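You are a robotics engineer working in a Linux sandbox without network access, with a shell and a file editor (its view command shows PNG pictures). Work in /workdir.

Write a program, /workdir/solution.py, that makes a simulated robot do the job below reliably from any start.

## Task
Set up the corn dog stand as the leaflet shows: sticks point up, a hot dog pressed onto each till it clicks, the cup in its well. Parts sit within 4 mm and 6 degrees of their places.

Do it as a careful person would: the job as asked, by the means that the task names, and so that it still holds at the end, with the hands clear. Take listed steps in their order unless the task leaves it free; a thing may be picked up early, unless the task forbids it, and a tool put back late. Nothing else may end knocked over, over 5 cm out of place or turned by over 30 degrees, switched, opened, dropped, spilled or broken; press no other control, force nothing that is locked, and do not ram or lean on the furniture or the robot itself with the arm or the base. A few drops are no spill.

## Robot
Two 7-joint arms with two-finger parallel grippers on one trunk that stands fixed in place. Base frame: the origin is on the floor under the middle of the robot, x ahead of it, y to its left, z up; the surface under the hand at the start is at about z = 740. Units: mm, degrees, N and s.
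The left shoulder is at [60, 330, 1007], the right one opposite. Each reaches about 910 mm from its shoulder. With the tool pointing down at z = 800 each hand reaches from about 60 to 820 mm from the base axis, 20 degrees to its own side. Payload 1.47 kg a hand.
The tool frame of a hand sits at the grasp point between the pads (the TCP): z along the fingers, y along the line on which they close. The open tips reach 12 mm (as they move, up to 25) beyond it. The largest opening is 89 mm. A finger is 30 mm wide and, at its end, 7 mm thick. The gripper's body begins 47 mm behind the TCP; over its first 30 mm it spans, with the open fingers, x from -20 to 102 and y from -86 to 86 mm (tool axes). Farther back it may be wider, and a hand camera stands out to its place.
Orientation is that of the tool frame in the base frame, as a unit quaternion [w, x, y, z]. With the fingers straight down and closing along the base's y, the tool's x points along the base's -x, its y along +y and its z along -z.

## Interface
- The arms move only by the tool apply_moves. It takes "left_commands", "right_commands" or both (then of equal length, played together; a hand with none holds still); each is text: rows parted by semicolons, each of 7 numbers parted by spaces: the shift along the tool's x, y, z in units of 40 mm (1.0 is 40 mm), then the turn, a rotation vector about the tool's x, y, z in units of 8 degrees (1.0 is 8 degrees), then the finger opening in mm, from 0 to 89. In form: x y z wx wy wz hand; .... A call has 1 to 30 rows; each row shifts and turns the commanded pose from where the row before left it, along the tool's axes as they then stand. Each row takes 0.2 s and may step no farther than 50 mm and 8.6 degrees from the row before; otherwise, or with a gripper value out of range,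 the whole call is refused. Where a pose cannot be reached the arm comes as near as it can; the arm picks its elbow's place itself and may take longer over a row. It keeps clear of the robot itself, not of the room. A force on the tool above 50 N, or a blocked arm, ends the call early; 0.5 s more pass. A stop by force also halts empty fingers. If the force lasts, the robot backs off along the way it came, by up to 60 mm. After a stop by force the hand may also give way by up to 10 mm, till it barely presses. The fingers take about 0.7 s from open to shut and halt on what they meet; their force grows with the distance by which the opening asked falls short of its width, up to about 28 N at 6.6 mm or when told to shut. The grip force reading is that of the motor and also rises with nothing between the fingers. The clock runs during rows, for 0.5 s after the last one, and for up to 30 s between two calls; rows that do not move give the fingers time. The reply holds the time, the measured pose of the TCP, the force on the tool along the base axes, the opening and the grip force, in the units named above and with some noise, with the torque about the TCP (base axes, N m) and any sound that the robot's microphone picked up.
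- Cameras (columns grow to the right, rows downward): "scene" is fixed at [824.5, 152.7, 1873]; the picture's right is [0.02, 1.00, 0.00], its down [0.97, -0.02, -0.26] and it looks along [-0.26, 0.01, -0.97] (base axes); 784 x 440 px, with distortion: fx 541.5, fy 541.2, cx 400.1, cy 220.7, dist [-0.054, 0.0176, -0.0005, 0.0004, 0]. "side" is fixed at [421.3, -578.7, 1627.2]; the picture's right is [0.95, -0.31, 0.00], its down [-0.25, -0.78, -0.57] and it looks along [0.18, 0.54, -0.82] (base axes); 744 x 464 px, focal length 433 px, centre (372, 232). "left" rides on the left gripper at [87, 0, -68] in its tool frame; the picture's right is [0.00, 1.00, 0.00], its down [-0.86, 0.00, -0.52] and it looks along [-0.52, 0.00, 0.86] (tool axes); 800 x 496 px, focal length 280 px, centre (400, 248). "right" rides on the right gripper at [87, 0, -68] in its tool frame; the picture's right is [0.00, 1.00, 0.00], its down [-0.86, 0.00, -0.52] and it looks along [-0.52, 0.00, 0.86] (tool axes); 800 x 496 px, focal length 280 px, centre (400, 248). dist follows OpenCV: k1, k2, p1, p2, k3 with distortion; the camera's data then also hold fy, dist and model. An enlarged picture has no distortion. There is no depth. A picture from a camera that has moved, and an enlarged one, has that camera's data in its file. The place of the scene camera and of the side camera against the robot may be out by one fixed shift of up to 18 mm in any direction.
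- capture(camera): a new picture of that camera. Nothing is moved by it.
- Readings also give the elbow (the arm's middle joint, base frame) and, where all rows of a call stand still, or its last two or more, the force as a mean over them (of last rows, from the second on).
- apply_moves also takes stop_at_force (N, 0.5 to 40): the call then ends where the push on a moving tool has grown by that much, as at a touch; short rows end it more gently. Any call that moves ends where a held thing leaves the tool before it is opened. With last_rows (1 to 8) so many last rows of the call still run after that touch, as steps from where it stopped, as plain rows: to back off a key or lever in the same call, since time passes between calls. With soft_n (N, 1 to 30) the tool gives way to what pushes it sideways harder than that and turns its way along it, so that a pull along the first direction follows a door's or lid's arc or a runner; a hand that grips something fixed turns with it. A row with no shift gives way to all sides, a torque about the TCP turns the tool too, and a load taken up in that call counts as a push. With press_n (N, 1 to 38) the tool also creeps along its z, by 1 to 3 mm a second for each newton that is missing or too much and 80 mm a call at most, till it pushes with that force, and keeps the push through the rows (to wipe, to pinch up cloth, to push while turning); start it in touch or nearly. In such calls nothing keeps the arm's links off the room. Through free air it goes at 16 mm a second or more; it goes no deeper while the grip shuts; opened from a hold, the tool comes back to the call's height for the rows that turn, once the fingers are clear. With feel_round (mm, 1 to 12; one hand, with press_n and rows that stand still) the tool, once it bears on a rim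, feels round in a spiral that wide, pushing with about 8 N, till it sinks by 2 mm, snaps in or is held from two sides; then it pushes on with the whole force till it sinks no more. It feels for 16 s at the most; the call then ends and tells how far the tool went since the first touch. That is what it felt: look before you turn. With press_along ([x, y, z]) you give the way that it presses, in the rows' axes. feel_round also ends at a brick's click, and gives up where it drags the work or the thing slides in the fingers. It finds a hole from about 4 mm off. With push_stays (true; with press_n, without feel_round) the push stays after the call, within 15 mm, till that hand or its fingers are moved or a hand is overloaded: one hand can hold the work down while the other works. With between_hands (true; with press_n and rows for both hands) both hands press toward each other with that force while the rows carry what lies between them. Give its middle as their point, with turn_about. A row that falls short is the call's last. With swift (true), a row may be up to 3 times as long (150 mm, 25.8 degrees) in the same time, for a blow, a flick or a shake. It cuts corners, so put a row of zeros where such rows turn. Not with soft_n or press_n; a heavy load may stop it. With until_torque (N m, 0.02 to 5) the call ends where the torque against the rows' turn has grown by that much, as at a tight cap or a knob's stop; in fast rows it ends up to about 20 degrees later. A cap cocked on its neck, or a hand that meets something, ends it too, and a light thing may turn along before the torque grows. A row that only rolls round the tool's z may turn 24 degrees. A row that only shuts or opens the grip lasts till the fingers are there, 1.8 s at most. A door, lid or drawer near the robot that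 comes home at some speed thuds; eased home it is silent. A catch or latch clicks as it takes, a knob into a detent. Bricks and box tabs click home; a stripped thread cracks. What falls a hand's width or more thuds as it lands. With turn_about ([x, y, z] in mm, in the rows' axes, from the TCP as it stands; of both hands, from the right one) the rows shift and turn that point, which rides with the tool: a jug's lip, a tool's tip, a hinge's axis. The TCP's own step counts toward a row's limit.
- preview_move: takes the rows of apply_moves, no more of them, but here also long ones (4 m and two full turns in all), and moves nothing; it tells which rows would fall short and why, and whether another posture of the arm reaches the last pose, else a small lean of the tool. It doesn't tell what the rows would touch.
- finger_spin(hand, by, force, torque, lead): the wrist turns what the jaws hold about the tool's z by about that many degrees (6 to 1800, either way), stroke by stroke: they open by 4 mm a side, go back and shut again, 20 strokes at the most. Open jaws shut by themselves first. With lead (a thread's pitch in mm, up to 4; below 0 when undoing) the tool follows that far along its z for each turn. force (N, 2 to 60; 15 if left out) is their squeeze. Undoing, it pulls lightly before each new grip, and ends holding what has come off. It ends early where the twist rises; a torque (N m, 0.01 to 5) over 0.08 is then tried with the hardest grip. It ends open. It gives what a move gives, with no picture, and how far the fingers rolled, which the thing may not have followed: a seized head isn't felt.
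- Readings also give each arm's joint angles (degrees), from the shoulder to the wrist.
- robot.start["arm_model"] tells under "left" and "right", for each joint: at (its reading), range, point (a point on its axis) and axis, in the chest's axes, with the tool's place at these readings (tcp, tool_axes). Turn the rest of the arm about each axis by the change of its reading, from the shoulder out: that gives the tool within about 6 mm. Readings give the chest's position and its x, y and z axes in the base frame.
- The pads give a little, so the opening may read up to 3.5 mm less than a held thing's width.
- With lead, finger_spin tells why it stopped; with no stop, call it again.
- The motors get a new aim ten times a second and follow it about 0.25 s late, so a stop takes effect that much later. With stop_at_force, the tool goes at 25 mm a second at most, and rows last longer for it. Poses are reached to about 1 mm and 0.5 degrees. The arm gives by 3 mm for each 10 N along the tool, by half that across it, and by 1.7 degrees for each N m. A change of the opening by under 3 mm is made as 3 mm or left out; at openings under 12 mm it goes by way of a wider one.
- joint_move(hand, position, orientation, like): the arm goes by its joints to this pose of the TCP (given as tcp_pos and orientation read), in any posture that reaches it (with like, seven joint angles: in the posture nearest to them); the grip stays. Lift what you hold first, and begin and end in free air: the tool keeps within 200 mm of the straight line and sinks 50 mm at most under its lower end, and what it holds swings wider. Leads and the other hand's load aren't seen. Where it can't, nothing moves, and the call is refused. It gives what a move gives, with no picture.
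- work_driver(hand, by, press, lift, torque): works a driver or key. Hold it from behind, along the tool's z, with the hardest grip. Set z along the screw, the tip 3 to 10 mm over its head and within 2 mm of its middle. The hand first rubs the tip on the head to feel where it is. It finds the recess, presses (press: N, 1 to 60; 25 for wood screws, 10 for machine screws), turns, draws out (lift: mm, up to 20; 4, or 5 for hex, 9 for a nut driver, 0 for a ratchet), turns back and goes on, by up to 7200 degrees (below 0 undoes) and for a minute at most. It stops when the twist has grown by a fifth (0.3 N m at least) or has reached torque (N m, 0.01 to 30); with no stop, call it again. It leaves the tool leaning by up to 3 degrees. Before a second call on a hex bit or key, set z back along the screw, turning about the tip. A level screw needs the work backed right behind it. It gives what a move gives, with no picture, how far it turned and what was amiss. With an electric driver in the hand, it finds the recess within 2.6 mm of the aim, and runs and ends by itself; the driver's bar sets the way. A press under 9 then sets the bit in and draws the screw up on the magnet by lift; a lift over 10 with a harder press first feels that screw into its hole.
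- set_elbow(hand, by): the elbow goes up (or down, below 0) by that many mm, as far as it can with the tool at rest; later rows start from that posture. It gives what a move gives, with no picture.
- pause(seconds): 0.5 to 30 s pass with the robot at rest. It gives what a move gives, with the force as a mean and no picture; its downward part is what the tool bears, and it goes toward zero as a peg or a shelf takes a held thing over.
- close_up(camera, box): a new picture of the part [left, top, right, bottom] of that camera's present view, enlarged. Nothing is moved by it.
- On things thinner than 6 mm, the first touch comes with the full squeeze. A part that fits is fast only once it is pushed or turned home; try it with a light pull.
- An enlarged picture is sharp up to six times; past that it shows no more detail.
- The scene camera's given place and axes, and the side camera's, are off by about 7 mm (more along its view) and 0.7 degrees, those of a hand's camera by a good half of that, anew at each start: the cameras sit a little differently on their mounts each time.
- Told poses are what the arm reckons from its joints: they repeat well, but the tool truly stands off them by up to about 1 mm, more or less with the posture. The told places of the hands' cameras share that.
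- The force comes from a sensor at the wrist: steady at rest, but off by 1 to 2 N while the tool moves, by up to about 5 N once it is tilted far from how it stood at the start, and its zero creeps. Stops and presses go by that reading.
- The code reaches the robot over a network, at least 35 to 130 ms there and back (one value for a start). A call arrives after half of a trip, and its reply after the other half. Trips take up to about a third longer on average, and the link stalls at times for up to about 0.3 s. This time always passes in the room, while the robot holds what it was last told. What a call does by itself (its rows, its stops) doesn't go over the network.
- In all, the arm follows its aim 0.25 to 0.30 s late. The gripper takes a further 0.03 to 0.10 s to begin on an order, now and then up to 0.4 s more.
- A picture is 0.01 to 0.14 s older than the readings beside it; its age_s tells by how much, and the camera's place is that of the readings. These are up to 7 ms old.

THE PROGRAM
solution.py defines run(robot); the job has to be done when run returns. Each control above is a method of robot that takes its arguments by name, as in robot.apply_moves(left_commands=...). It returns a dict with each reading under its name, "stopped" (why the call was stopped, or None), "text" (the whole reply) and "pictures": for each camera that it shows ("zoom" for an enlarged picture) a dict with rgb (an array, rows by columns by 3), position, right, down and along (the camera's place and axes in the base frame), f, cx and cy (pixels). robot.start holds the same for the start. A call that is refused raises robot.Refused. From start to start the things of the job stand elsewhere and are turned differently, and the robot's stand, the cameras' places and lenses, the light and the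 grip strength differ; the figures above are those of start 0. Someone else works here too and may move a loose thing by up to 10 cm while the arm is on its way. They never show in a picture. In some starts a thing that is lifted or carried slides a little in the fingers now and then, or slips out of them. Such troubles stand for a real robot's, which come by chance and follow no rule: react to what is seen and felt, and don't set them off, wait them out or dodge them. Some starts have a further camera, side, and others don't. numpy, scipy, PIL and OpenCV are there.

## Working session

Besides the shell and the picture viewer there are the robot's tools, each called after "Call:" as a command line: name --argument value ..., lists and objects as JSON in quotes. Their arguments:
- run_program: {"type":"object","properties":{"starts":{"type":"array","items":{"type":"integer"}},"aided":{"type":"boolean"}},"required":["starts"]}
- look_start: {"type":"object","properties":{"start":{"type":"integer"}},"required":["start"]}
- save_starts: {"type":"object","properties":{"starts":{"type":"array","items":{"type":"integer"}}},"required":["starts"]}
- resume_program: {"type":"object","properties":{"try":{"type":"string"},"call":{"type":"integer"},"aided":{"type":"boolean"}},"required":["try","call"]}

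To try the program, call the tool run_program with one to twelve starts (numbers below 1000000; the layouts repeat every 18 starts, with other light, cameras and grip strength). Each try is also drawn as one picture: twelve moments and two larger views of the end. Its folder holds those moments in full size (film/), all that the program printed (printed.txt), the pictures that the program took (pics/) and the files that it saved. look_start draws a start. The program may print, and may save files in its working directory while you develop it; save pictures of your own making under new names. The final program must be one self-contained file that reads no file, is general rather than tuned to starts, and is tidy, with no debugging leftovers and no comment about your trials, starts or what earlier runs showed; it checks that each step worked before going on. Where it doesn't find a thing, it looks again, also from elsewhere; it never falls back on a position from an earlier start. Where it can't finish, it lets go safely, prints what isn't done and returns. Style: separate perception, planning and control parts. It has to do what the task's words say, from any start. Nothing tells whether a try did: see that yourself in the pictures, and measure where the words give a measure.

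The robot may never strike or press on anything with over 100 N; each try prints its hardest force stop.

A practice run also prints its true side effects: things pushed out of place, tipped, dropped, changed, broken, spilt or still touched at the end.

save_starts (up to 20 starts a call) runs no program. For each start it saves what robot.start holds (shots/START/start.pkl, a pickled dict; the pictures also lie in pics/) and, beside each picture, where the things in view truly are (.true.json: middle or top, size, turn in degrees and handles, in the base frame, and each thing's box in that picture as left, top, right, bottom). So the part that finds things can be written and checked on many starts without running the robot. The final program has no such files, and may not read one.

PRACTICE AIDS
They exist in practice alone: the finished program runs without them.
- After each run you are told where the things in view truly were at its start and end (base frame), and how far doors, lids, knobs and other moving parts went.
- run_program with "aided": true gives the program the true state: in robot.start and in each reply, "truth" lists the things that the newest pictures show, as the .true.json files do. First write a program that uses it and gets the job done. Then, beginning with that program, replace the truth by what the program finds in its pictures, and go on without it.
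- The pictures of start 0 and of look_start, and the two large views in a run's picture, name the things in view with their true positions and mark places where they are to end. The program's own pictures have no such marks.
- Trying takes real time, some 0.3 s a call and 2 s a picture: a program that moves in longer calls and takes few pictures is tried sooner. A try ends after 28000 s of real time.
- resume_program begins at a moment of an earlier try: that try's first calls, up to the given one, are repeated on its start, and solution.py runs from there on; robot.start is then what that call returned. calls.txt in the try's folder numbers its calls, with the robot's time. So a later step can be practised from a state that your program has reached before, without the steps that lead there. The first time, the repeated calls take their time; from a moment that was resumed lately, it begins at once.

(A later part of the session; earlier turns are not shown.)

```bash
cd /workdir && cat src/d_plan2.py
```

```text
# In the order of preference: how far the fingers lean toward a part's foot (degrees), and how far
# from its foot they hold it.
LEANS = {STICK: (40, 32, 47, 24, 16, 9), HOT_DOG: (40, 32, 47, 24, 16, 9), CUP: (60, 70, 50, 40, 80, 30, 20, 90, 10)}
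GRIP_DISTANCES = {STICK: (95, 85, 75), HOT_DOG: (72, 62, 80)}
ENGAGEMENT = {STICK: HOLE_DEPTH, HOT_DOG: STICK.length - HOLE_DEPTH - HOT_DOG_RISE, CUP: WELL_DEPTH}
# Ways to let the camera see the block past a held part: the fingers' least lean, and a step back and aside.
PEEKS = {STICK: [(40, 0, 0)], HOT_DOG: [(40, 90, 30), (52, 55, 30), (65, 20, 30)], CUP: [(40, 0, 0)]}

VIEW_AXES = [turn(UP * yaw) @ turn([0.0, np.pi - tilt, 0.0]) @ turn(UP * roll)
             for tilt in np.radians([8, 22, 36, 50, 62, 74]) for yaw in np.radians(np.arange(0, 360, 20))
             for roll in np.radians(np.arange(0, 360, 45))]


@dataclass
class Stroke:
    """A run of straight tool moves, and the posture in which to begin it."""
    cost: float
    poses: list
    posture: np.ndarray
    load: Part = None       # the part in the tool frame


def grasp_pose(part, approach, lean, distance, depth):
    """The tool across the part, leaning so that its fingers and its camera face the part's foot.

    The part's axis crosses the tool's at that distance from the foot and that depth beyond the TCP.
    """
    z_axis = np.cos(lean) * approach - np.sin(lean) * part.axis
    axes = axes_from(z_axis, -np.cos(lean) * part.axis - np.sin(lean) * approach)
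    return Pose(part.at(distance) - depth * z_axis, axes)


def pose_for(load, goal, direction):
    """The tool pose that brings the held part to the goal, with the fingers facing that way."""
    in_tool = axes_from(load.axis, np.cross([0.0, 1.0, 0.0], load.axis))
    axes = axes_from(goal.axis, direction) @ in_tool.T
    return Pose(goal.foot - axes @ load.foot, axes)


def facing(tool):
    """The level way in which the fingers of a tool face that holds an upright part."""
    way = unit(np.cross(UP, tool.R[:, 1]))
    return way * np.sign(way @ (tool.R[:, 2] - tool.R[:, 0]))


def between(start, end, count):
    return [start.shifted(share * (end.p - start.p)) for share in np.linspace(0, 1, count)]


def shortfall(value, wanted):
    return max(1.0 - float(value) / wanted, 0.0)


def cramped(room):
    """The cost of working with so little room round the hand."""
    return 5.0 * shortfall(room, 7.0) ** 2 + 1.5 * shortfall(room, 22.0)


class Planner:
    """Chooses grasps, ways of setting a part in, and paths between them."""

    HOVER = 60.0            # from where a grasp is approached
    LIFT = 60.0
    BACK_OFF = 55.0

    def __init__(self, scene, models, posture_of):
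        self.scene, self.models, self.posture_of = scene, models, posture_of

    # ---- postures -----------------------------------------------------------------

    def _body_clearance(self, hand, postures, obstacles, opening=40.0, load=None):
        """The least gap of the arm to the room, and of arm and hand to the rest of the robot."""
        model, other = self.models[hand], HANDS[hand == "left"]
        links, link_radii = model.link_balls(postures)
        gap = obstacles.clearance(links[:, 3:], link_radii[3:])
        centres, radii = loaded_hand_balls(opening, load)
        bulky = (radii > 15) | (np.arange(len(radii)) % 6 == 0)
        centres, radii = centres[bulky], radii[bulky]
        tcp, axes, _, _ = model.forward(postures)
        gripper = tcp[:, None] + centres @ axes.transpose(0, 2, 1)
        their_links, their_radii = self.models[other].link_balls(self.posture_of(other))
        their_hand = self.models[other].pose(self.posture_of(other)).to_base([[0, 0, -30], [30, 0, -110]])
        theirs = np.vstack([their_links[0], their_hand])
        their_radii = np.append(their_radii, [90.0, 90.0])

        def gaps(a, a_radii, b, b_radii):
            distance = np.linalg.norm(a[:, :, None] - b[:, None], axis=3)
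            return (distance - a_radii[:, None] - b_radii).min((1, 2))

        moving, moving_radii = np.hstack([links[:, 3:], gripper]), np.append(link_radii[3:], radii)
        return np.minimum.reduce([gap, gaps(moving, moving_radii, theirs[None], their_radii),
                                  gaps(gripper, radii, links[:, :8], link_radii[:8]),
                                  gaps(links[:, 8:], link_radii[8:], links[:, :3], link_radii[:3])])

    def best_stroke(self, hand, options, obstacles, near=None, limit=24):
        """Of (cost, poses, load) options, the cheapest that the arm can follow; None if none."""
        model = self.models[hand]
        options = sorted((option for option in options if all(map(model.may_reach, option[1]))),
                         key=lambda option: option[0])
        near = self.posture_of(hand) if near is None else near
        best = None
        for first in range(0, len(options), limit):
            batch = options[first:first + limit]
            if best and best.cost <= batch[0][0] + 0.5:
                break
            seeds = np.stack([np.vstack([near, model.seeds(poses[0], 13)]) for _, poses, _ in batch])
            count = seeds.shape[1]
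            postures = seeds.reshape(-1, 7)
            worst, path = np.zeros(len(postures)), []
            for step in range(len(batch[0][1])):
                tcp = np.repeat([poses[step].p for _, poses, _ in batch], count, 0)
                axes = np.repeat([poses[step].R for _, poses, _ in batch], count, 0)
                postures, reached = model.solve(tcp, axes, postures, 10 if path else 25)
                reached &= self._body_clearance(hand, postures, obstacles) > 5.0
                if path:
                    reached &= np.abs(postures - path[-1]).max(1) < np.radians(45)
                worst = np.maximum(worst, np.where(reached, model.strain(postures), np.inf))
                path.append(postures)
            costs = (np.repeat([cost for cost, _, _ in batch], count) + worst
                     + 0.04 * ((path[0] - near) ** 2).sum(1))
            index = int(np.argmin(costs))
            if costs[index] < (best.cost if best else np.inf):
                _, poses, load = batch[index // count]
                best = Stroke(costs[index], poses, path[0][index], load)
        return best

    # ---- looking ------------------------------------------------------------------

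    def viewpoint(self, hand, mount, target, distance, cost_of):
        """A stroke to where the hand's camera sees the target; cost_of rates a pose of the camera."""
        to_tool, options = mount.inverse(), []
        for stretch, axes in itertools.product((1.0, 1.25), VIEW_AXES):
            camera = Pose(target - stretch * distance * (axes[:, 2] - 0.15 * axes[:, 1]), axes)
            tool = camera @ to_tool
            if self.models[hand].may_reach(tool):
                options.append((cost_of(camera) + 3.0 * (stretch - 1.0), [tool], None))
        options = sorted(options, key=lambda option: option[0])[:500]
        obstacles = Obstacles(self.scene)
        gaps = obstacles.hand_clearance([poses[0] for _, poses, _ in options], 89.0) if options else []
        return self.best_stroke(hand, [option for option, gap in zip(options, gaps) if gap > 35.0], obstacles)

    # ---- moving a part to its goal ------------------------------------------------

    def transfer(self, hand, part, goal):
        """The cheapest way to take the part so that it can be set down: (cost, stroke); None if none."""
        best = None
        for rank, lean in enumerate(np.radians(LEANS[part.kind])):
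            if best and best[0] < 0.25 * rank + 1.0:
                break
            options = self.cup_options(part, lean) if part.kind is CUP else self.take_options(part, lean)
            take = self.best_stroke(hand, options, Obstacles(self.scene))
            down = take and self.set_down(hand, take.load, goal, [part], take.posture)
            if down and (not best or 0.25 * rank + take.cost + down.cost < best[0]):
                best = (0.25 * rank + take.cost + down.cost, take)
        return best

    def set_down(self, hand, load, goal, without=(), near=None):
        """A stroke [near, above, down, away] that brings the held part to its goal.

        With no goal it brings it to a free place from which it is easily taken again.
        """
        obstacles = Obstacles(self.scene, without)
        if goal:
            options = self.seat_options(load, goal, obstacles)
        elif load.kind is CUP:
            options = [(cost + extra, poses, load) for extra, spot in self.free_spots(obstacles)
                       for cost, poses, _ in self.seat_options(load, Part(CUP, spot, UP), obstacles)]
        else:
            options = self.notch_options(load, obstacles)
        return self.best_stroke(hand, options, obstacles, near)

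    def regrip(self, hand, part):
        """A stroke [away, grasp] by which the hand gets hold of a mounted hot dog again."""
        obstacles, options = Obstacles(self.scene, without=[part]), []
        for rank, lean in enumerate(np.radians(LEANS[HOT_DOG][:4])):
            for direction in self._directions():
                grasp = grasp_pose(part, direction, lean, GRIP_DISTANCES[HOT_DOG][0], 14.0)
                away = grasp.shifted(self.BACK_OFF * unit(0.35 * UP - direction))
                room = obstacles.hand_clearance(between(grasp, away, 4), HOT_DOG.opening).min()
                if room > 1.5:
                    options.append((0.25 * rank + cramped(room), [away, grasp], part.moved(grasp.inverse())))
        return self.best_stroke(hand, options, obstacles)

    def top_press(self, hand, part):
        """A stroke [near, above, touch] by which the shut fingertips' lower edge comes down on a part's head."""
        obstacles, options = Obstacles(self.scene, without=[part]), []
        for lean, direction in itertools.product(np.radians([75, 60, 45]), self._directions()):
            axes = grasp_pose(part, direction, lean, 0.0, 0.0).R
            touch = Pose(part.head - axes @ [13.0, 0.0, finger_reach(0.0)], axes)
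            above = touch.shifted(20.0 * UP)
            near = above.shifted(-110.0 * np.cos(lean) * direction)
            room = obstacles.hand_clearance([near, above, touch.shifted(-6.0 * UP)], 0.0).min()
            if room > 1.5:
                options.append((np.cos(lean) + cramped(room), [near, above, touch], None))
        return self.best_stroke(hand, options, obstacles)

    def _directions(self):
        """Level ways for the fingers to face."""
        return [self.scene.block.R @ heading(yaw) for yaw in np.radians(np.arange(0, 360, 10))]

    def take_options(self, part, lean):
        """Ways to take a lying part at this lean: (cost, [hover, grasp, lifted], load)."""
        obstacles, kind = Obstacles(self.scene, without=[part]), part.kind
        down = unit(part.axis * part.axis[2] - UP)
        side = np.cross(part.axis, down)
        tip = finger_reach(kind.opening)
        overlaps = np.array([13.5, 12.0, 10.5, 9.0, 7.5, 6.0, 4.5, 3.0, 1.8])
        corner = 15.0 * np.sin(lean) - 3.5 * (np.sin(lean) + np.cos(lean) - 1)
        depths = tip - (overlaps - corner) / np.cos(lean)
        options = []
        for roll in np.radians([0, -8, 8, -16, 16, -24, 24, -32, 32, -40, 40]):
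            approach = np.cos(roll) * down + np.sin(roll) * side
            for preference, distance in enumerate(GRIP_DISTANCES[kind]):
                poses = [grasp_pose(part, approach, lean, distance, depth) for depth in depths]
                gaps = obstacles.hand_clearance(poses, kind.opening)
                fitting = np.flatnonzero((gaps >= np.minimum(2.4, 0.35 * overlaps)) & (depths < tip + 1))
                if not len(fitting):
                    continue
                grasp, overlap = poses[fitting[0]], overlaps[fitting[0]]
                hover, lifted = grasp.shifted(-self.HOVER * approach), grasp.shifted(self.LIFT * UP)
                way_in = obstacles.hand_clearance(between(grasp, hover, 6), kind.opening)
                way_out = obstacles.hand_clearance(between(grasp, lifted, 6), 2 * kind.radius)
                if min(way_in.min(), way_out.min()) < min(way_in[0], 2.0) - 0.1:
                    continue
                room = min(way_in[3:].min(), way_out[3:].min())
                cost = (0.15 * preference + 3.0 * roll ** 2 + 5.0 * shortfall(overlap, 13.0) ** 2
                        + 3.0 * shortfall(room, 16.0))
                options.append((float(cost), [hover, grasp, lifted], part.moved(grasp.inverse())))
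        return options

    def cup_options(self, cup, lean):
        """Ways to take the standing cup near its rim."""
        obstacles, options = Obstacles(self.scene, without=[cup]), []
        for yaw in np.radians(np.arange(0, 360, 15)):
            grasp = grasp_pose(cup, heading(yaw), lean, CUP.length - 20.0, 2.0)
            hover, lifted = grasp.shifted(self.HOVER * UP), grasp.shifted(self.LIFT * UP)
            room = obstacles.hand_clearance(between(grasp, hover, 3), 89.0).min()
            if room > 4.0:
                options.append((3.0 * shortfall(room, 25.0), [hover, grasp, lifted], cup.moved(grasp.inverse())))
        return options

    def seat_options(self, load, goal, obstacles):
        """Ways to lower the held part onto its goal: (cost, [near, above, seated, away], load)."""
        kind, block, options = load.kind, self.scene.block, []
        for direction in self._directions():
            seated = pose_for(load, goal, direction)
            above = seated.shifted((ENGAGEMENT[kind] + 20.0) * UP)
            away = seated.shifted(self.BACK_OFF * (UP if kind is CUP else unit(0.35 * UP - direction)))
            room = min(obstacles.hand_clearance(between(seated, above, 4), 2 * kind.radius).min(),
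                       obstacles.hand_clearance(between(seated, away, 4), kind.opening).min())
            if room < 1.5:
                continue
            left = np.cross(UP, direction)
            hidden_by_row = kind is HOT_DOG and abs(direction @ block.R[:, 1]) < 0.3
            for lean, back, aside in PEEKS[kind]:
                pitch = max(np.radians(lean) - np.arcsin(-load.axis[2]), 0.0)
                shift = np.copysign(aside, left @ (block.p - goal.foot)) * left - back * direction
                near = Pose(above.p + shift, turn(pitch * left) @ above.R)
                if obstacles.hand_clearance(between(near, above, 4), 2 * kind.radius, load).min() > min(room, 10) - 1:
                    cost = cramped(room) + 0.7 * hidden_by_row + 0.3 * pitch
                    options.append((cost, [near, above, seated, away], load))
        return options

    def free_spots(self, obstacles):
        """Places for the cup between the other things, near the robot's middle: (cost, place)."""
        scene = self.scene
        corners = [box_solid(pose, [tray.length, tray.width, 0.0]) for tray, pose in scene.trays.items()]
        corners += [box_solid(scene.block, BLOCK_SIZE), box_solid(scene.leaflet, [0.0, LEAFLET_WIDTH, 0.0])]
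        surely_table = cv2.convexHull(np.vstack(corners)[:, :2].astype(np.float32))
        spots = []
        for spot in at_height(TABLE_GRID[::10, ::10].reshape(-1, 2), scene.table_z):
            if cv2.pointPolygonTest(surely_table, tuple(spot[:2]), True) > CUP.radius + 5.0:
                room = obstacles.distances(spot + np.outer([5.0, 70.0, 130.0], UP)).min()
                if room > CUP.radius + 20.0:
                    cost = np.linalg.norm(spot[:2] - [520.0, 0.0]) / 150 + 2.0 * shortfall(room, 110.0)
                    spots.append((float(cost), spot))
        return sorted(spots, key=lambda spot: spot[0])[:4]

    def notch_options(self, load, obstacles):
        """Ways to lay the held rod into a free notch of its tray."""
        kind, tray = load.kind, TRAY_OF[load.kind]
        pose, options = self.scene.trays[tray], []
        for offset, way in itertools.product(NOTCH_OFFSETS, (1, -1)):
            middle, axis = pose.to_base([offset, 0.0, tray.part_height]), way * pose.R[:, 1]
            goal = Part(kind, middle - axis * kind.length / 2, axis)
            if any(np.linalg.norm(other.at(np.linspace(0, other.kind.length, 16))[:, None] - part_balls(goal)[0],
                                  axis=2).min() < 25.0 for other in obstacles.parts):
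                continue
            for drop in (0.0, 3.0, 6.0, 10.0, 15.0):
                down = pose_for(load, goal, -UP).shifted(drop * UP)
                above = down.shifted(self.LIFT * UP)
                if obstacles.hand_clearance(between(down, above, 6), kind.opening).min() > 0.5:
                    options.append((drop / 4, [above, above, down, above], load))
                    break
        return options

    # ---- paths --------------------------------------------------------------------

    def path(self, hand, goal, opening, load=None):
        """Postures through which the arm gets to the goal posture in the clear; None if none."""
        model, start = self.models[hand], self.posture_of(hand)
        obstacles = Obstacles(self.scene)
        nodes = [start, goal, *self._detours(model, start), *self._detours(model, goal)]
        nodes += self._detours(model, (start + goal) / 2)
        nodes = np.array(nodes)
        room = np.minimum(self._gaps(hand, nodes, obstacles, opening, load), TRANSIT_CLEARANCE + 4)
        usable = [i for i in range(len(nodes)) if i < 2 or room[i] > TRANSIT_CLEARANCE]
        lengths = np.linalg.norm(nodes[:, None] - nodes, axis=2) + 0.4
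        routes = [[0, 1]] + [[0, i, 1] for i in usable[2:]]
        routes += [[0, i, j, 1] for i in usable[2:] for j in usable[2:] if i != j]
        routes.sort(key=lambda route: sum(lengths[i, j] for i, j in zip(route, route[1:])))
        verdicts = {}
        for route in routes:
            legs = list(zip(route, route[1:]))
            if not all(verdicts.get(leg, True) for leg in legs):
                continue
            for i, j in legs:
                if (i, j) not in verdicts:
                    verdicts[i, j] = self._leg_is_clear(hand, nodes[i], nodes[j], room[i], room[j],
                                                        obstacles, opening, load)
                if not verdicts[i, j]:
                    break
            else:
                return [step for i, j in legs for step in self._short_legs(model, nodes[i], nodes[j], load)]
        return None

    @staticmethod
    def _detours(model, posture):
        """Postures that hold the tool higher, or drawn back, from where this one holds it."""
        pose = model.pose(posture)
        back, home = -pose.R[:, 2], unit((model.points[0] - pose.p) * [1, 1, 0])
        shifts = np.array([60 * UP, 130 * UP, 210 * UP, 300 * UP, 80 * back, 80 * back + 110 * UP,
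                           120 * home + 120 * UP, 200 * home + 240 * UP])
        found, reached = model.solve(pose.p + shifts, pose.R, np.tile(posture, (len(shifts), 1)))
        return list(found[reached])

    def _gaps(self, hand, postures, obstacles, opening, load):
        tcp, axes, _, _ = self.models[hand].forward(postures)
        poses = [Pose(p, R) for p, R in zip(tcp, axes)]
        return np.minimum(obstacles.hand_clearance(poses, opening, load),
                          self._body_clearance(hand, postures, obstacles, opening, load))

    def _leg_is_clear(self, hand, start, end, start_room, end_room, obstacles, opening, load):
        count = int(np.abs(end - start).sum() / np.radians(2.5)) + 4
        postures = np.linspace(start, end, count)
        tcp = self.models[hand].forward(postures)[0]
        from_start = np.linalg.norm(tcp - tcp[0], axis=1)
        from_end = np.linalg.norm(tcp - tcp[-1], axis=1)
        wanted = np.minimum.reduce([TRANSIT_CLEARANCE + 0.1 * np.minimum(from_start, from_end).clip(0, 150),
                                    start_room - 2 + 0.1 * from_start, end_room - 2 + 0.1 * from_end])
        return all((self._gaps(hand, postures[part], obstacles, opening, load) >= wanted[part]).all()
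                   for part in (slice(None, None, 6), slice(None)))

    def _short_legs(self, model, start, end, load):
        """Split a leg until the tool keeps near the direct way, as a joint move asks."""
        tcp, axes, _, _ = model.forward(np.linspace(start, end, 21))
        bulge = np.linalg.norm(tcp - np.linspace(tcp[0], tcp[-1], 21), axis=1).max()
        sag = min(tcp[0, 2], tcp[-1, 2]) - tcp[:, 2].min()
        turns = Rotation.from_matrix(axes[0].T @ axes)
        direct = Rotation.from_rotvec(np.linspace(np.zeros(3), turns[-1].as_rotvec(), 21))
        wobble = (direct.inv() * turns).magnitude().max()
        if bulge < 140.0 and sag < 30.0 and (load is None or wobble < np.radians(4.5)):
            return [end]
        middle = (start + end) / 2
        return self._short_legs(model, start, middle, load) + self._short_legs(model, middle, end, load)
```

```bash
cd /workdir && cat src/e_control.py src/f_job.py
```

```text
# ======================================================================================
# Control: the arms and the cameras
# ======================================================================================

class Setback(Exception):
    """A step didn't work; the job looks at the table again and tries anew."""


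class Arms:
    """Moves the hands and keeps their latest readings."""

    ROW_TURN = np.radians(5.0)
    GIVE = 1.2          # how far the aim has to go beyond a touch for each newton, at the most

    def __init__(self, robot):
        self.robot, self.readings = robot, dict(robot.start)
        chest = Pose(np.array(robot.start["chest position"], float), np.array(robot.start["chest axes"], float).T)
        self.models = {hand: ArmModel(robot.start["arm_model"][hand], chest) for hand in HANDS}
        self.opening = {hand: 89.0 for hand in HANDS}
        self.aim = {hand: self.pose(hand) for hand in HANDS}     # under load a hand stands off its aim
        self.clicks = 0

    def note(self, reply):
        self.readings.update(reply)
        self.clicks += any(sound in str(reply.get("heard")) for sound in ("snap", "click"))
        return reply

    def pose(self, hand):
        w, x, y, z = self.readings[f"{hand}_orientation"]
        return Pose(np.array(self.readings[f"{hand}_tcp_pos"], float), Rotation.from_quat([x, y, z, w]).as_matrix())

    def posture(self, hand):
        return np.radians(self.readings[f"{hand}_joint angles"])

    def width(self, hand):
        return self.readings[f"{hand}_width"]

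    def _rows(self, hand, steps, **options):
        rows = np.column_stack([steps[:, :3] / 40.0, np.degrees(steps[:, 3:]) / 8.0,
                                np.full(len(steps), self.opening[hand])])
        commands = ";".join(" ".join(f"{value:.5f}" for value in row) for row in rows)
        return self.note(self.robot.apply_moves(**{f"{hand}_commands": commands}, **options))

    def fingers(self, hand, opening):
        if opening != self.opening[hand]:
            self.opening[hand] = opening
            self._rows(hand, np.zeros((2, 6)))

    def move(self, hand, goal, step=12.0, stop_at=None, loaded=False):
        """Go straight to the goal, or till the push has grown by stop_at; True if the hand got there."""
        start = self.aim[hand] if loaded else self.pose(hand)
        shift, twist = goal.p - start.p, Rotation.from_matrix(start.R.T @ goal.R).as_rotvec()
        count = int(np.clip(np.ceil(max(np.linalg.norm(shift) / step, np.linalg.norm(twist) / self.ROW_TURN)), 1, 30))
        steps = np.array([[*(shift @ start.R @ turn(twist * row / count)), *twist] for row in range(count)]) / count
        reply = self._rows(hand, steps, **({"stop_at_force": stop_at} if stop_at else {}))
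        self.aim[hand] = self.pose(hand) if reply["stopped"] else goal
        return not reply["stopped"]

    def move_to_height(self, hand, z, **options):
        """Go straight up or down from where the hand is aimed."""
        return self.move(hand, self.aim[hand].shifted((z - self.aim[hand].p[2]) * UP), loaded=True, **options)

    def push_till_click(self, hand, forces):
        """From a touch, push down with each of these forces in turn till a click is heard; True if it is."""
        clicks = self.clicks
        for force in forces:
            self.move_to_height(hand, self.pose(hand).p[2] - self.GIVE * force, step=2.0, stop_at=force)
            if self.clicks > clicks:
                return True
        return False

    def swing(self, hand, posture, pose=None, splits=3):
        """Go by the joints to the posture; a move that is refused is made in two halves."""
        pose = pose or self.models[hand].pose(posture)
        x, y, z, w = Rotation.from_matrix(pose.R).as_quat().tolist()
        try:
            reply = self.note(self.robot.joint_move(hand=hand, position=pose.p.tolist(), orientation=[w, x, y, z],
                                                    like=np.degrees(posture).tolist()))
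        except self.robot.Refused as refusal:
            if not splits:
                raise Setback(f"the {hand} arm can't go that way ({refusal})") from refusal
            self.swing(hand, (self.posture(hand) + posture) / 2, None, splits - 1)
            self.swing(hand, posture, pose, splits - 1)
            return
        self.aim[hand] = self.pose(hand)
        if reply["stopped"]:
            raise Setback(f"the {hand} arm was stopped on its way ({reply['stopped']})")


class Cameras:
    """Takes pictures, with the robot's own parts left out of them."""

    def __init__(self, robot, arms):
        self.robot, self.arms = robot, arms
        pictures = robot.start["pictures"]
        self.fixed = {name: told_pose(pictures[name]) for name in ("scene", "side") if name in pictures}
        self.mounts = {hand: arms.pose(hand).inverse() @ told_pose(pictures[hand]) for hand in HANDS}
        self.calibrated = set()

    def look(self, camera):
        picture = self.arms.note(self.robot.capture(camera=camera))["pictures"][camera]
        pose = self.fixed.get(camera) or self.arms.pose(camera) @ self.mounts[camera]
        solids = []
        for hand in HANDS:
            centres, radii = hand_balls(self.arms.width(hand))
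            margin = 0.5 if camera == hand and hand in self.calibrated else 5.0
            solids += list(ball_solids(self.arms.pose(hand).to_base(centres), radii + margin))
            if camera != hand:
                links, radii = self.arms.models[hand].link_balls(self.arms.posture(hand))
                solids += list(ball_solids(links[0], radii))
        return View(picture, pose).without(*solids)


# ======================================================================================
# The job
# ======================================================================================

PARKED = np.radians([-42.4, -14.7, -3.1, 115.0, -0.8, 79.5, 134.9])    # either arm, out at its own side
HAND_FOR = {STICK: "left", HOT_DOG: "right", CUP: "right"}
TRIES = 6
TAPS = [(0.0, 0.0), (1.6, 0.0), (-1.6, 0.0), (0.0, 1.4), (0.0, -1.4), (3.4, 0.0), (-3.4, 0.0)]   # ahead, aside
LEAN_LIMITS = (2.0, 3.2, 3.2, 3.2)      # how far a hot dog's middle may be off its hole, check by check


class Unfinished(Exception):
    """The job can't be brought to its end."""


def other_hand(hand):
    return HANDS[hand == "left"]


def oblique(direction, tilt):
    """The way down, tilted by so many degrees toward this level direction."""
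    return np.sin(np.radians(tilt)) * unit(level(direction)) - np.cos(np.radians(tilt)) * UP


def looking(ways, weight=6.0, upright=None):
    """A cost for a camera that looks none of these ways, or shows the upright direction across its picture."""
    def cost_of(camera):
        askew = 0.0 if upright is None else 1.5 * (camera.R[:, 0] @ upright) ** 2
        return weight * min(angle_between(camera.R[:, 2], way) for way in ways) ** 2 + askew

    return cost_of


def same_rod(rod, other):
    offset = rod.middle - other.middle
    return (np.linalg.norm(np.cross(offset, other.axis)) < 14.0 and np.linalg.norm(offset) < 60.0
            and abs(rod.axis @ other.axis) > 0.97)


def aligned(seen, known):
    """The seen pose of an oblong thing, turned end for end if that is nearer to its known pose."""
    return slid(seen, [0.0, 0.0, 0.0, np.pi]) if known and seen.R[:, 0] @ known.R[:, 0] < 0 else seen


def is_elsewhere(seen, known):
    """Does a rough look show a thing away from where it was known to be?"""
    return not known or np.linalg.norm(seen.p - known.p) > 16.0 or turn_between(aligned(seen, known).R, known.R) > 0.1


class Workplace:
    """The robot at its table: gets about, and finds out where things are."""

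    def __init__(self, robot):
        self.arms = Arms(robot)
        self.cameras = Cameras(robot, self.arms)
        self.scene = Scene(doubt=150.0)
        self.planner = Planner(self.scene, self.arms.models, self.arms.posture)
        self.loads = {}            # hand -> the part in it, in its tool frame
        self.examined = {"stand"}  # what is known from close by: "block", "stand", the kinds of loose parts
        self.pressed = set()       # the places of the hot dogs that are pressed home

    # ---- getting about ------------------------------------------------------------

    def travel(self, hand, posture, pose=None):
        def path_to(goal):
            return self.planner.path(hand, goal, self.arms.width(hand), self.loads.get(hand))

        path = path_to(posture)
        if path is None:
            for step in path_to(PARKED) or []:
                self.arms.swing(hand, step)
            path = path_to(posture)
        if path is None:
            raise Setback(f"the {hand} arm finds no clear way")
        for step in path[:-1]:
            self.arms.swing(hand, step)
        self.arms.swing(hand, path[-1], pose)

    def park(self, *hands):
        for hand in hands:
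            parked = self.arms.models[hand].pose(PARKED)
            if hand not in self.loads and np.linalg.norm(self.arms.pose(hand).p - parked.p) > 15.0:
                self.travel(hand, PARKED)

    def look_at(self, hand, target, distance, cost_of):
        """A view of the target by the camera of this empty hand."""
        self.park(other_hand(hand))
        stroke = self.planner.viewpoint(hand, self.cameras.mounts[hand], target, distance, cost_of)
        if stroke is None:
            raise Setback(f"the {hand} hand has nowhere to look from")
        self.travel(hand, stroke.posture, stroke.poses[0])
        self.arms.fingers(hand, 89.0)
        return self.cameras.look(hand)

    def nearest_hand(self, place, usual):
        far_over = place[1] * (1.0 if usual == "left" else -1.0) < -120.0
        return other_hand(usual) if far_over and other_hand(usual) in self.cameras.calibrated else usual

    def among_parts(self, view, but=None):
        """The view, with the known parts hiding what lies behind them."""
        return view.among([part for part in self.scene.parts() if part is not but]
                          + [load.moved(self.arms.pose(hand)) for hand, load in self.loads.items()])

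    # ---- the whole table ----------------------------------------------------------

    def overviews(self):
        """Views of the table: by the fixed cameras, then by each hand from several places."""
        for camera in self.cameras.fixed:
            self.park(*HANDS)
            yield self.cameras.look(camera)
        for hand, side in zip(HANDS, (1.0, -1.0)):
            for x, y in ((600.0, 100.0), (520.0, 380.0), (780.0, 300.0)):
                yield self.look_at(hand, np.array([x, side * y, self.scene.table_z]), 420.0, looking([-UP], 3.0))

    def survey(self):
        """Find the leaflet, the block, the trays and the cup, and note what has been moved."""
        scene, missing = self.scene, {"leaflet", "block", STICK_REST, RIBBED_BOARD}
        for view in self.overviews():
            if "leaflet" in missing and (leaflet := find_leaflet(view, scene.table_z)):
                scene.leaflet = leaflet
                missing.remove("leaflet")
            if scene.leaflet:
                view = view.without(leaflet_solid(scene.leaflet, 5.0))
            if "block" in missing and (block := find_block(view, scene.table_z)):
                missing.remove("block")
                if is_elsewhere(block, scene.block):
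                    scene.move_block(aligned(block, scene.block))
                    self.examined.discard("block")
            for kind, tray in TRAY_OF.items():
                if tray in missing and (pose := find_tray(view, tray, scene.table_z)):
                    missing.remove(tray)
                    if is_elsewhere(pose, scene.trays.get(tray)):
                        scene.move_tray(tray, aligned(pose, scene.trays.get(tray)))
                        self.examined.discard(kind)
            if not missing:
                return self.spot_cup(view)
        raise Unfinished("not all of the leaflet, the block and the two trays can be found")

    def likely_cups(self, view):
        scene = self.scene
        return [cup for score, cup in find_cups(view, scene.table_z, 5)
                if score > 0.4 and not scene.on_block(cup.foot) and not scene.tray_under(cup.foot)]

    def spot_cup(self, view):
        cups, known = self.likely_cups(view), self.scene.loose_of(CUP)
        if cups and self.scene.vacant(CUP) and not any(a.distance_to(b) < 16.0 for a in cups for b in known):
            self.scene.set_loose(CUP, cups[:1])
            self.examined.discard(CUP)

    def get_bearings(self):
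        """Survey the table, calibrate the cameras on the block, and measure the parts from close by."""
        self.survey()
        self.scene.doubt = min(self.scene.doubt, 35.0)
        for hand, kinds in (("right", (HOT_DOG, CUP)), ("left", (STICK,))):
            if hand not in self.cameras.calibrated:
                self.calibrate(hand)
            self.examine(*kinds)
        self.park(*HANDS)
        for name in self.cameras.fixed:
            view = self.cameras.look(name)
            if block := find_block(view, self.scene.table_z):
                self.cameras.fixed[name] = calibrate_fixed_camera(view, block, self.scene)
        self.survey()
        self.scene.doubt = 0.0

    def calibrate(self, hand):
        """Find how the camera truly sits on the hand, and the block with it."""
        scene, told, views = self.scene, self.cameras.mounts[hand], []

        def sameness(camera):
            alike = sum(np.exp(-(turn_between(camera.R, view.pose.R) / 1.1) ** 2) for view in views)
            return 4.0 * alike + 4.0 * (1.0 + camera.R[2, 2])

        for _ in range(4):
            views.append(self.look_at(hand, scene.block.p, 260.0, sameness))
        rough_mount, support = calibrate_on_fingers(views, told, self.arms.width(hand))
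        if support < 0.6:
            raise Setback(f"the {hand} camera doesn't show its fingers")
        views = [view.posed(view.pose @ told.inverse() @ rough_mount) for view in views]
        rough = find_block(views[0], scene.table_z) or scene.block
        mount, block, support = max((calibrate_on_block(views, rough_mount, slid(rough, [0.0, 0.0, 0.0, yaw]), 10.0)
                                     for yaw in (0.0, np.pi)), key=lambda result: result[2])
        if abs(block.p[2] - rough.p[2]) < 5.0:      # the table's height as known is better than as measured
            mount, block, support = calibrate_on_block(views, rough_mount, aligned(rough, block), 0.02)
        if support < 0.75:
            raise Setback("the block isn't seen alike from all sides")
        scene.table_z = block.p[2] - BLOCK_SIZE[2]
        scene.move_block(block)
        self.examined.add("block")
        self.cameras.mounts[hand] = mount
        self.cameras.calibrated.add(hand)

    # ---- things from close by -----------------------------------------------------

    def examine(self, *things):
        """Measure the block, the stand or the loose parts of a kind from close by, unless that is done already."""
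        ways = {"block": self.examine_block, "stand": self.examine_stand, CUP: self.examine_cup,
                STICK: lambda: self.examine_rods(STICK), HOT_DOG: lambda: self.examine_rods(HOT_DOG)}
        for thing in things:
            if thing not in self.examined:
                ways[thing]()
                self.examined.add(thing)

    def examine_block(self):
        scene = self.scene
        view = self.look_at(self.nearest_hand(scene.block.p, "right"), scene.block.p, 330.0,
                            looking([-UP], 3.0, scene.block.R[:, 1]))
        scene.move_block(aligned(find_block(view, scene.table_z) or scene.block, scene.block))
        self.locate_block(view)

    def block_in(self, view):
        """Where this view shows the block, close to where it is thought to be; None if it isn't there."""
        scene = self.scene
        guess = scene.block.shifted((scene.table_z + BLOCK_SIZE[2] - scene.block.p[2]) * UP)
        block, support = measure_block(self.among_parts(view), guess, scene.vacant(STICK))
        return block if support > 0.55 else None

    def locate_block(self, view):
        """Put the block where the arm that took this view reckons it, so that its small errors cancel."""
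        block = self.block_in(view)
        if block is None:
            self.examined.discard("block")
            raise Setback("the block isn't where it was")
        self.scene.move_block(block)

    def tied_to_block(self, view):
        """The view, posed so that it shows the block just where it is thought to be."""
        block = self.block_in(view)
        return view.posed(self.scene.block @ block.inverse() @ view.pose) if block else view

    def examine_stand(self):
        """Look at the stand from two sides: note how its parts lean, and which of them aren't there."""
        self.examine("block")
        scene = self.scene
        along, across = scene.block.R[:, 0], scene.block.R[:, 1]
        views = [self.look_at(self.nearest_hand(scene.block.p, "right"), scene.block.p + 90.0 * UP, 300.0,
                              looking([oblique(way * (across + skew * along), 55) for way in (1, -1)]))
                 for skew in (0.7, -0.7)]
        self.locate_block(views[-1])
        views = [self.tied_to_block(view) for view in views]
        for kind, number in list(scene.stand):
            if kind is STICK and (HOT_DOG, number) in scene.stand:
                continue
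            if found := self.measure_placed(kind, number, views):
                scene.stand[kind, number] = found
            elif (kind, number) in self.pressed:
                print("A hot dog that has clicked can't be made out on its stick.")
            else:
                del scene.stand[kind, number]
                self.examined.discard(kind)

    def measure_placed(self, kind, number, views):
        """The part that these views show in this place of the stand, or None."""
        scene, goal = self.scene, self.scene.goal(kind, number)
        views = [self.among_parts(view, but=scene.stand.get((kind, number))) for view in views]
        return measure_cup(views, goal, 5.0) if kind is CUP else measure_standing(views, goal, scene.block)

    def examine_cup(self):
        def guesses():
            yield from self.scene.loose_of(CUP)
            for view in self.overviews():
                yield from self.likely_cups(view.without(leaflet_solid(self.scene.leaflet, -15.0)))

        for guess in guesses():
            view = self.look_at(self.nearest_hand(guess.foot, "right"), guess.head, 200.0, looking([-UP], 3.0))
            for near in [cup for cup in self.likely_cups(view) if cup.distance_to(guess) < 130.0] + [guess]:
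                if cup := measure_cup([view], near, 10.0):
                    return self.scene.set_loose(CUP, [cup])
        raise Unfinished("the cup can't be found standing on the table")

    def examine_rods(self, kind):
        scene = self.scene
        found, strays = self.rods_on_tray(kind)
        further = (guess for view in self.overviews() for guess in self.likely_rods(view, kind, 0.25))
        guesses = itertools.chain(strays, further)
        while len(found) < len(scene.vacant(kind)) and (guess := next(guesses, None)):
            if not any(same_rod(guess, known) for known in found):
                rod = self.stray_rod(guess)
                if rod and not any(same_rod(rod, known) for known in found):
                    found.append(rod)
        scene.set_loose(kind, found)

    def likely_rods(self, view, kind, least):
        """What looks like a lying rod in this view, each put at the height at which it would rest."""
        scene, rods = self.scene, []
        standing = [part_solid(part, 4.0) for part in scene.stand.values()]
        view = view.without(leaflet_solid(scene.leaflet, 10.0), *standing)
        for score, rod in find_rods(view, kind, scene.table_z, scene.table_z + 18.0):
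            on_white = kind is STICK and scene.tray_under(rod.middle) is RIBBED_BOARD
            if score > least and not on_white:
                ray = rod.middle - view.pose.p
                rise = scene.resting_height(kind, rod.middle) - rod.middle[2]
                rods.append(Part(kind, rod.foot + ray * rise / ray[2], rod.axis))
        return rods

    def rods_on_tray(self, kind):
        """Measure the tray: the rods that lie in its notches, and what looks like others near by."""
        scene, tray = self.scene, TRAY_OF[kind]
        known = scene.trays[tray]
        hand = self.nearest_hand(known.p, HAND_FOR[kind])
        top = self.look_at(hand, known.p, 240.0, looking([-UP], upright=known.R[:, 1]))
        rough = find_tray(top.without(leaflet_solid(scene.leaflet, 10.0)), tray, scene.table_z)
        if rough is None:
            raise Setback(f"the tray with the {kind.name}s isn't where it was")
        scene.move_tray(tray, aligned(rough, known))
        guesses = sorted(self.likely_rods(top, kind, 0.3), key=lambda rod: np.linalg.norm(rod.middle - rough.p))
        bare = top.without(*(part_solid(guess, 5.0) for guess in guesses))
        scene.move_tray(tray, measure_tray(bare, tray, scene.trays[tray]))
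        views, rods, strays = [top], [], []
        for guess in guesses:
            rod = scene.in_notch(guess) and (measure_lying(top, guess, 20.0)
                                             or measure_lying(top, guess.reversed(), 20.0))
            if not rod:
                strays.append(guess)
            elif not any(same_rod(rod, other) for other in rods):
                rods.append(self.with_foot_first(hand, rod, views))
        return rods, strays

    def stray_rod(self, guess):
        """The rod that lies near this guess, out of the notches; None if there is none."""
        scene, kind = self.scene, guess.kind
        hand = self.nearest_hand(guess.middle, HAND_FOR[kind])
        top = self.look_at(hand, guess.middle, 240.0, looking([-UP], upright=np.cross(UP, guess.axis)))
        near = [rod for rod in self.likely_rods(top, kind, 0.2) if np.linalg.norm(rod.middle - guess.middle) < 45.0]
        if not near:
            return None
        guess = min(near, key=lambda rod: np.linalg.norm(rod.middle - guess.middle) - 50 * abs(rod.axis @ guess.axis))
        sides = [oblique(turn(UP * yaw) @ guess.axis, 45) for yaw in np.radians([45, 135, 225, 315])]
        views = [top, self.look_at(hand, guess.middle, 220.0, looking(sides, 12.0))]
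        rod = measure_stray(views, guess)
        if rod is None:
            return None
        height = scene.resting_height(kind, rod.middle)
        if max(abs(rod.foot[2] - height), abs(rod.head[2] - height)) < 4.0:
            rod = Part(kind, level(rod.foot) + height * UP, unit(level(rod.axis)))
        return self.with_foot_first(hand, rod, views)

    def with_foot_first(self, hand, rod, views):
        """The rod with its blunt or bored end as the foot; adds views to the list till that end is plain."""
        evidence = sum(foot_evidence(view, rod) for view in views)
        for way in (1, -1):
            if abs(evidence) < 1.0:
                tilt, distance = (15, 170.0) if rod.kind is STICK else (58, 240.0)
                views.append(self.look_at(hand, rod.middle, distance, looking([oblique(way * rod.axis, tilt)], 20.0)))
                evidence += foot_evidence(views[-1], rod)
        rod = rod if evidence > 0 else rod.reversed()
        return measure_lying(views[0], rod, 12.0) or rod
```

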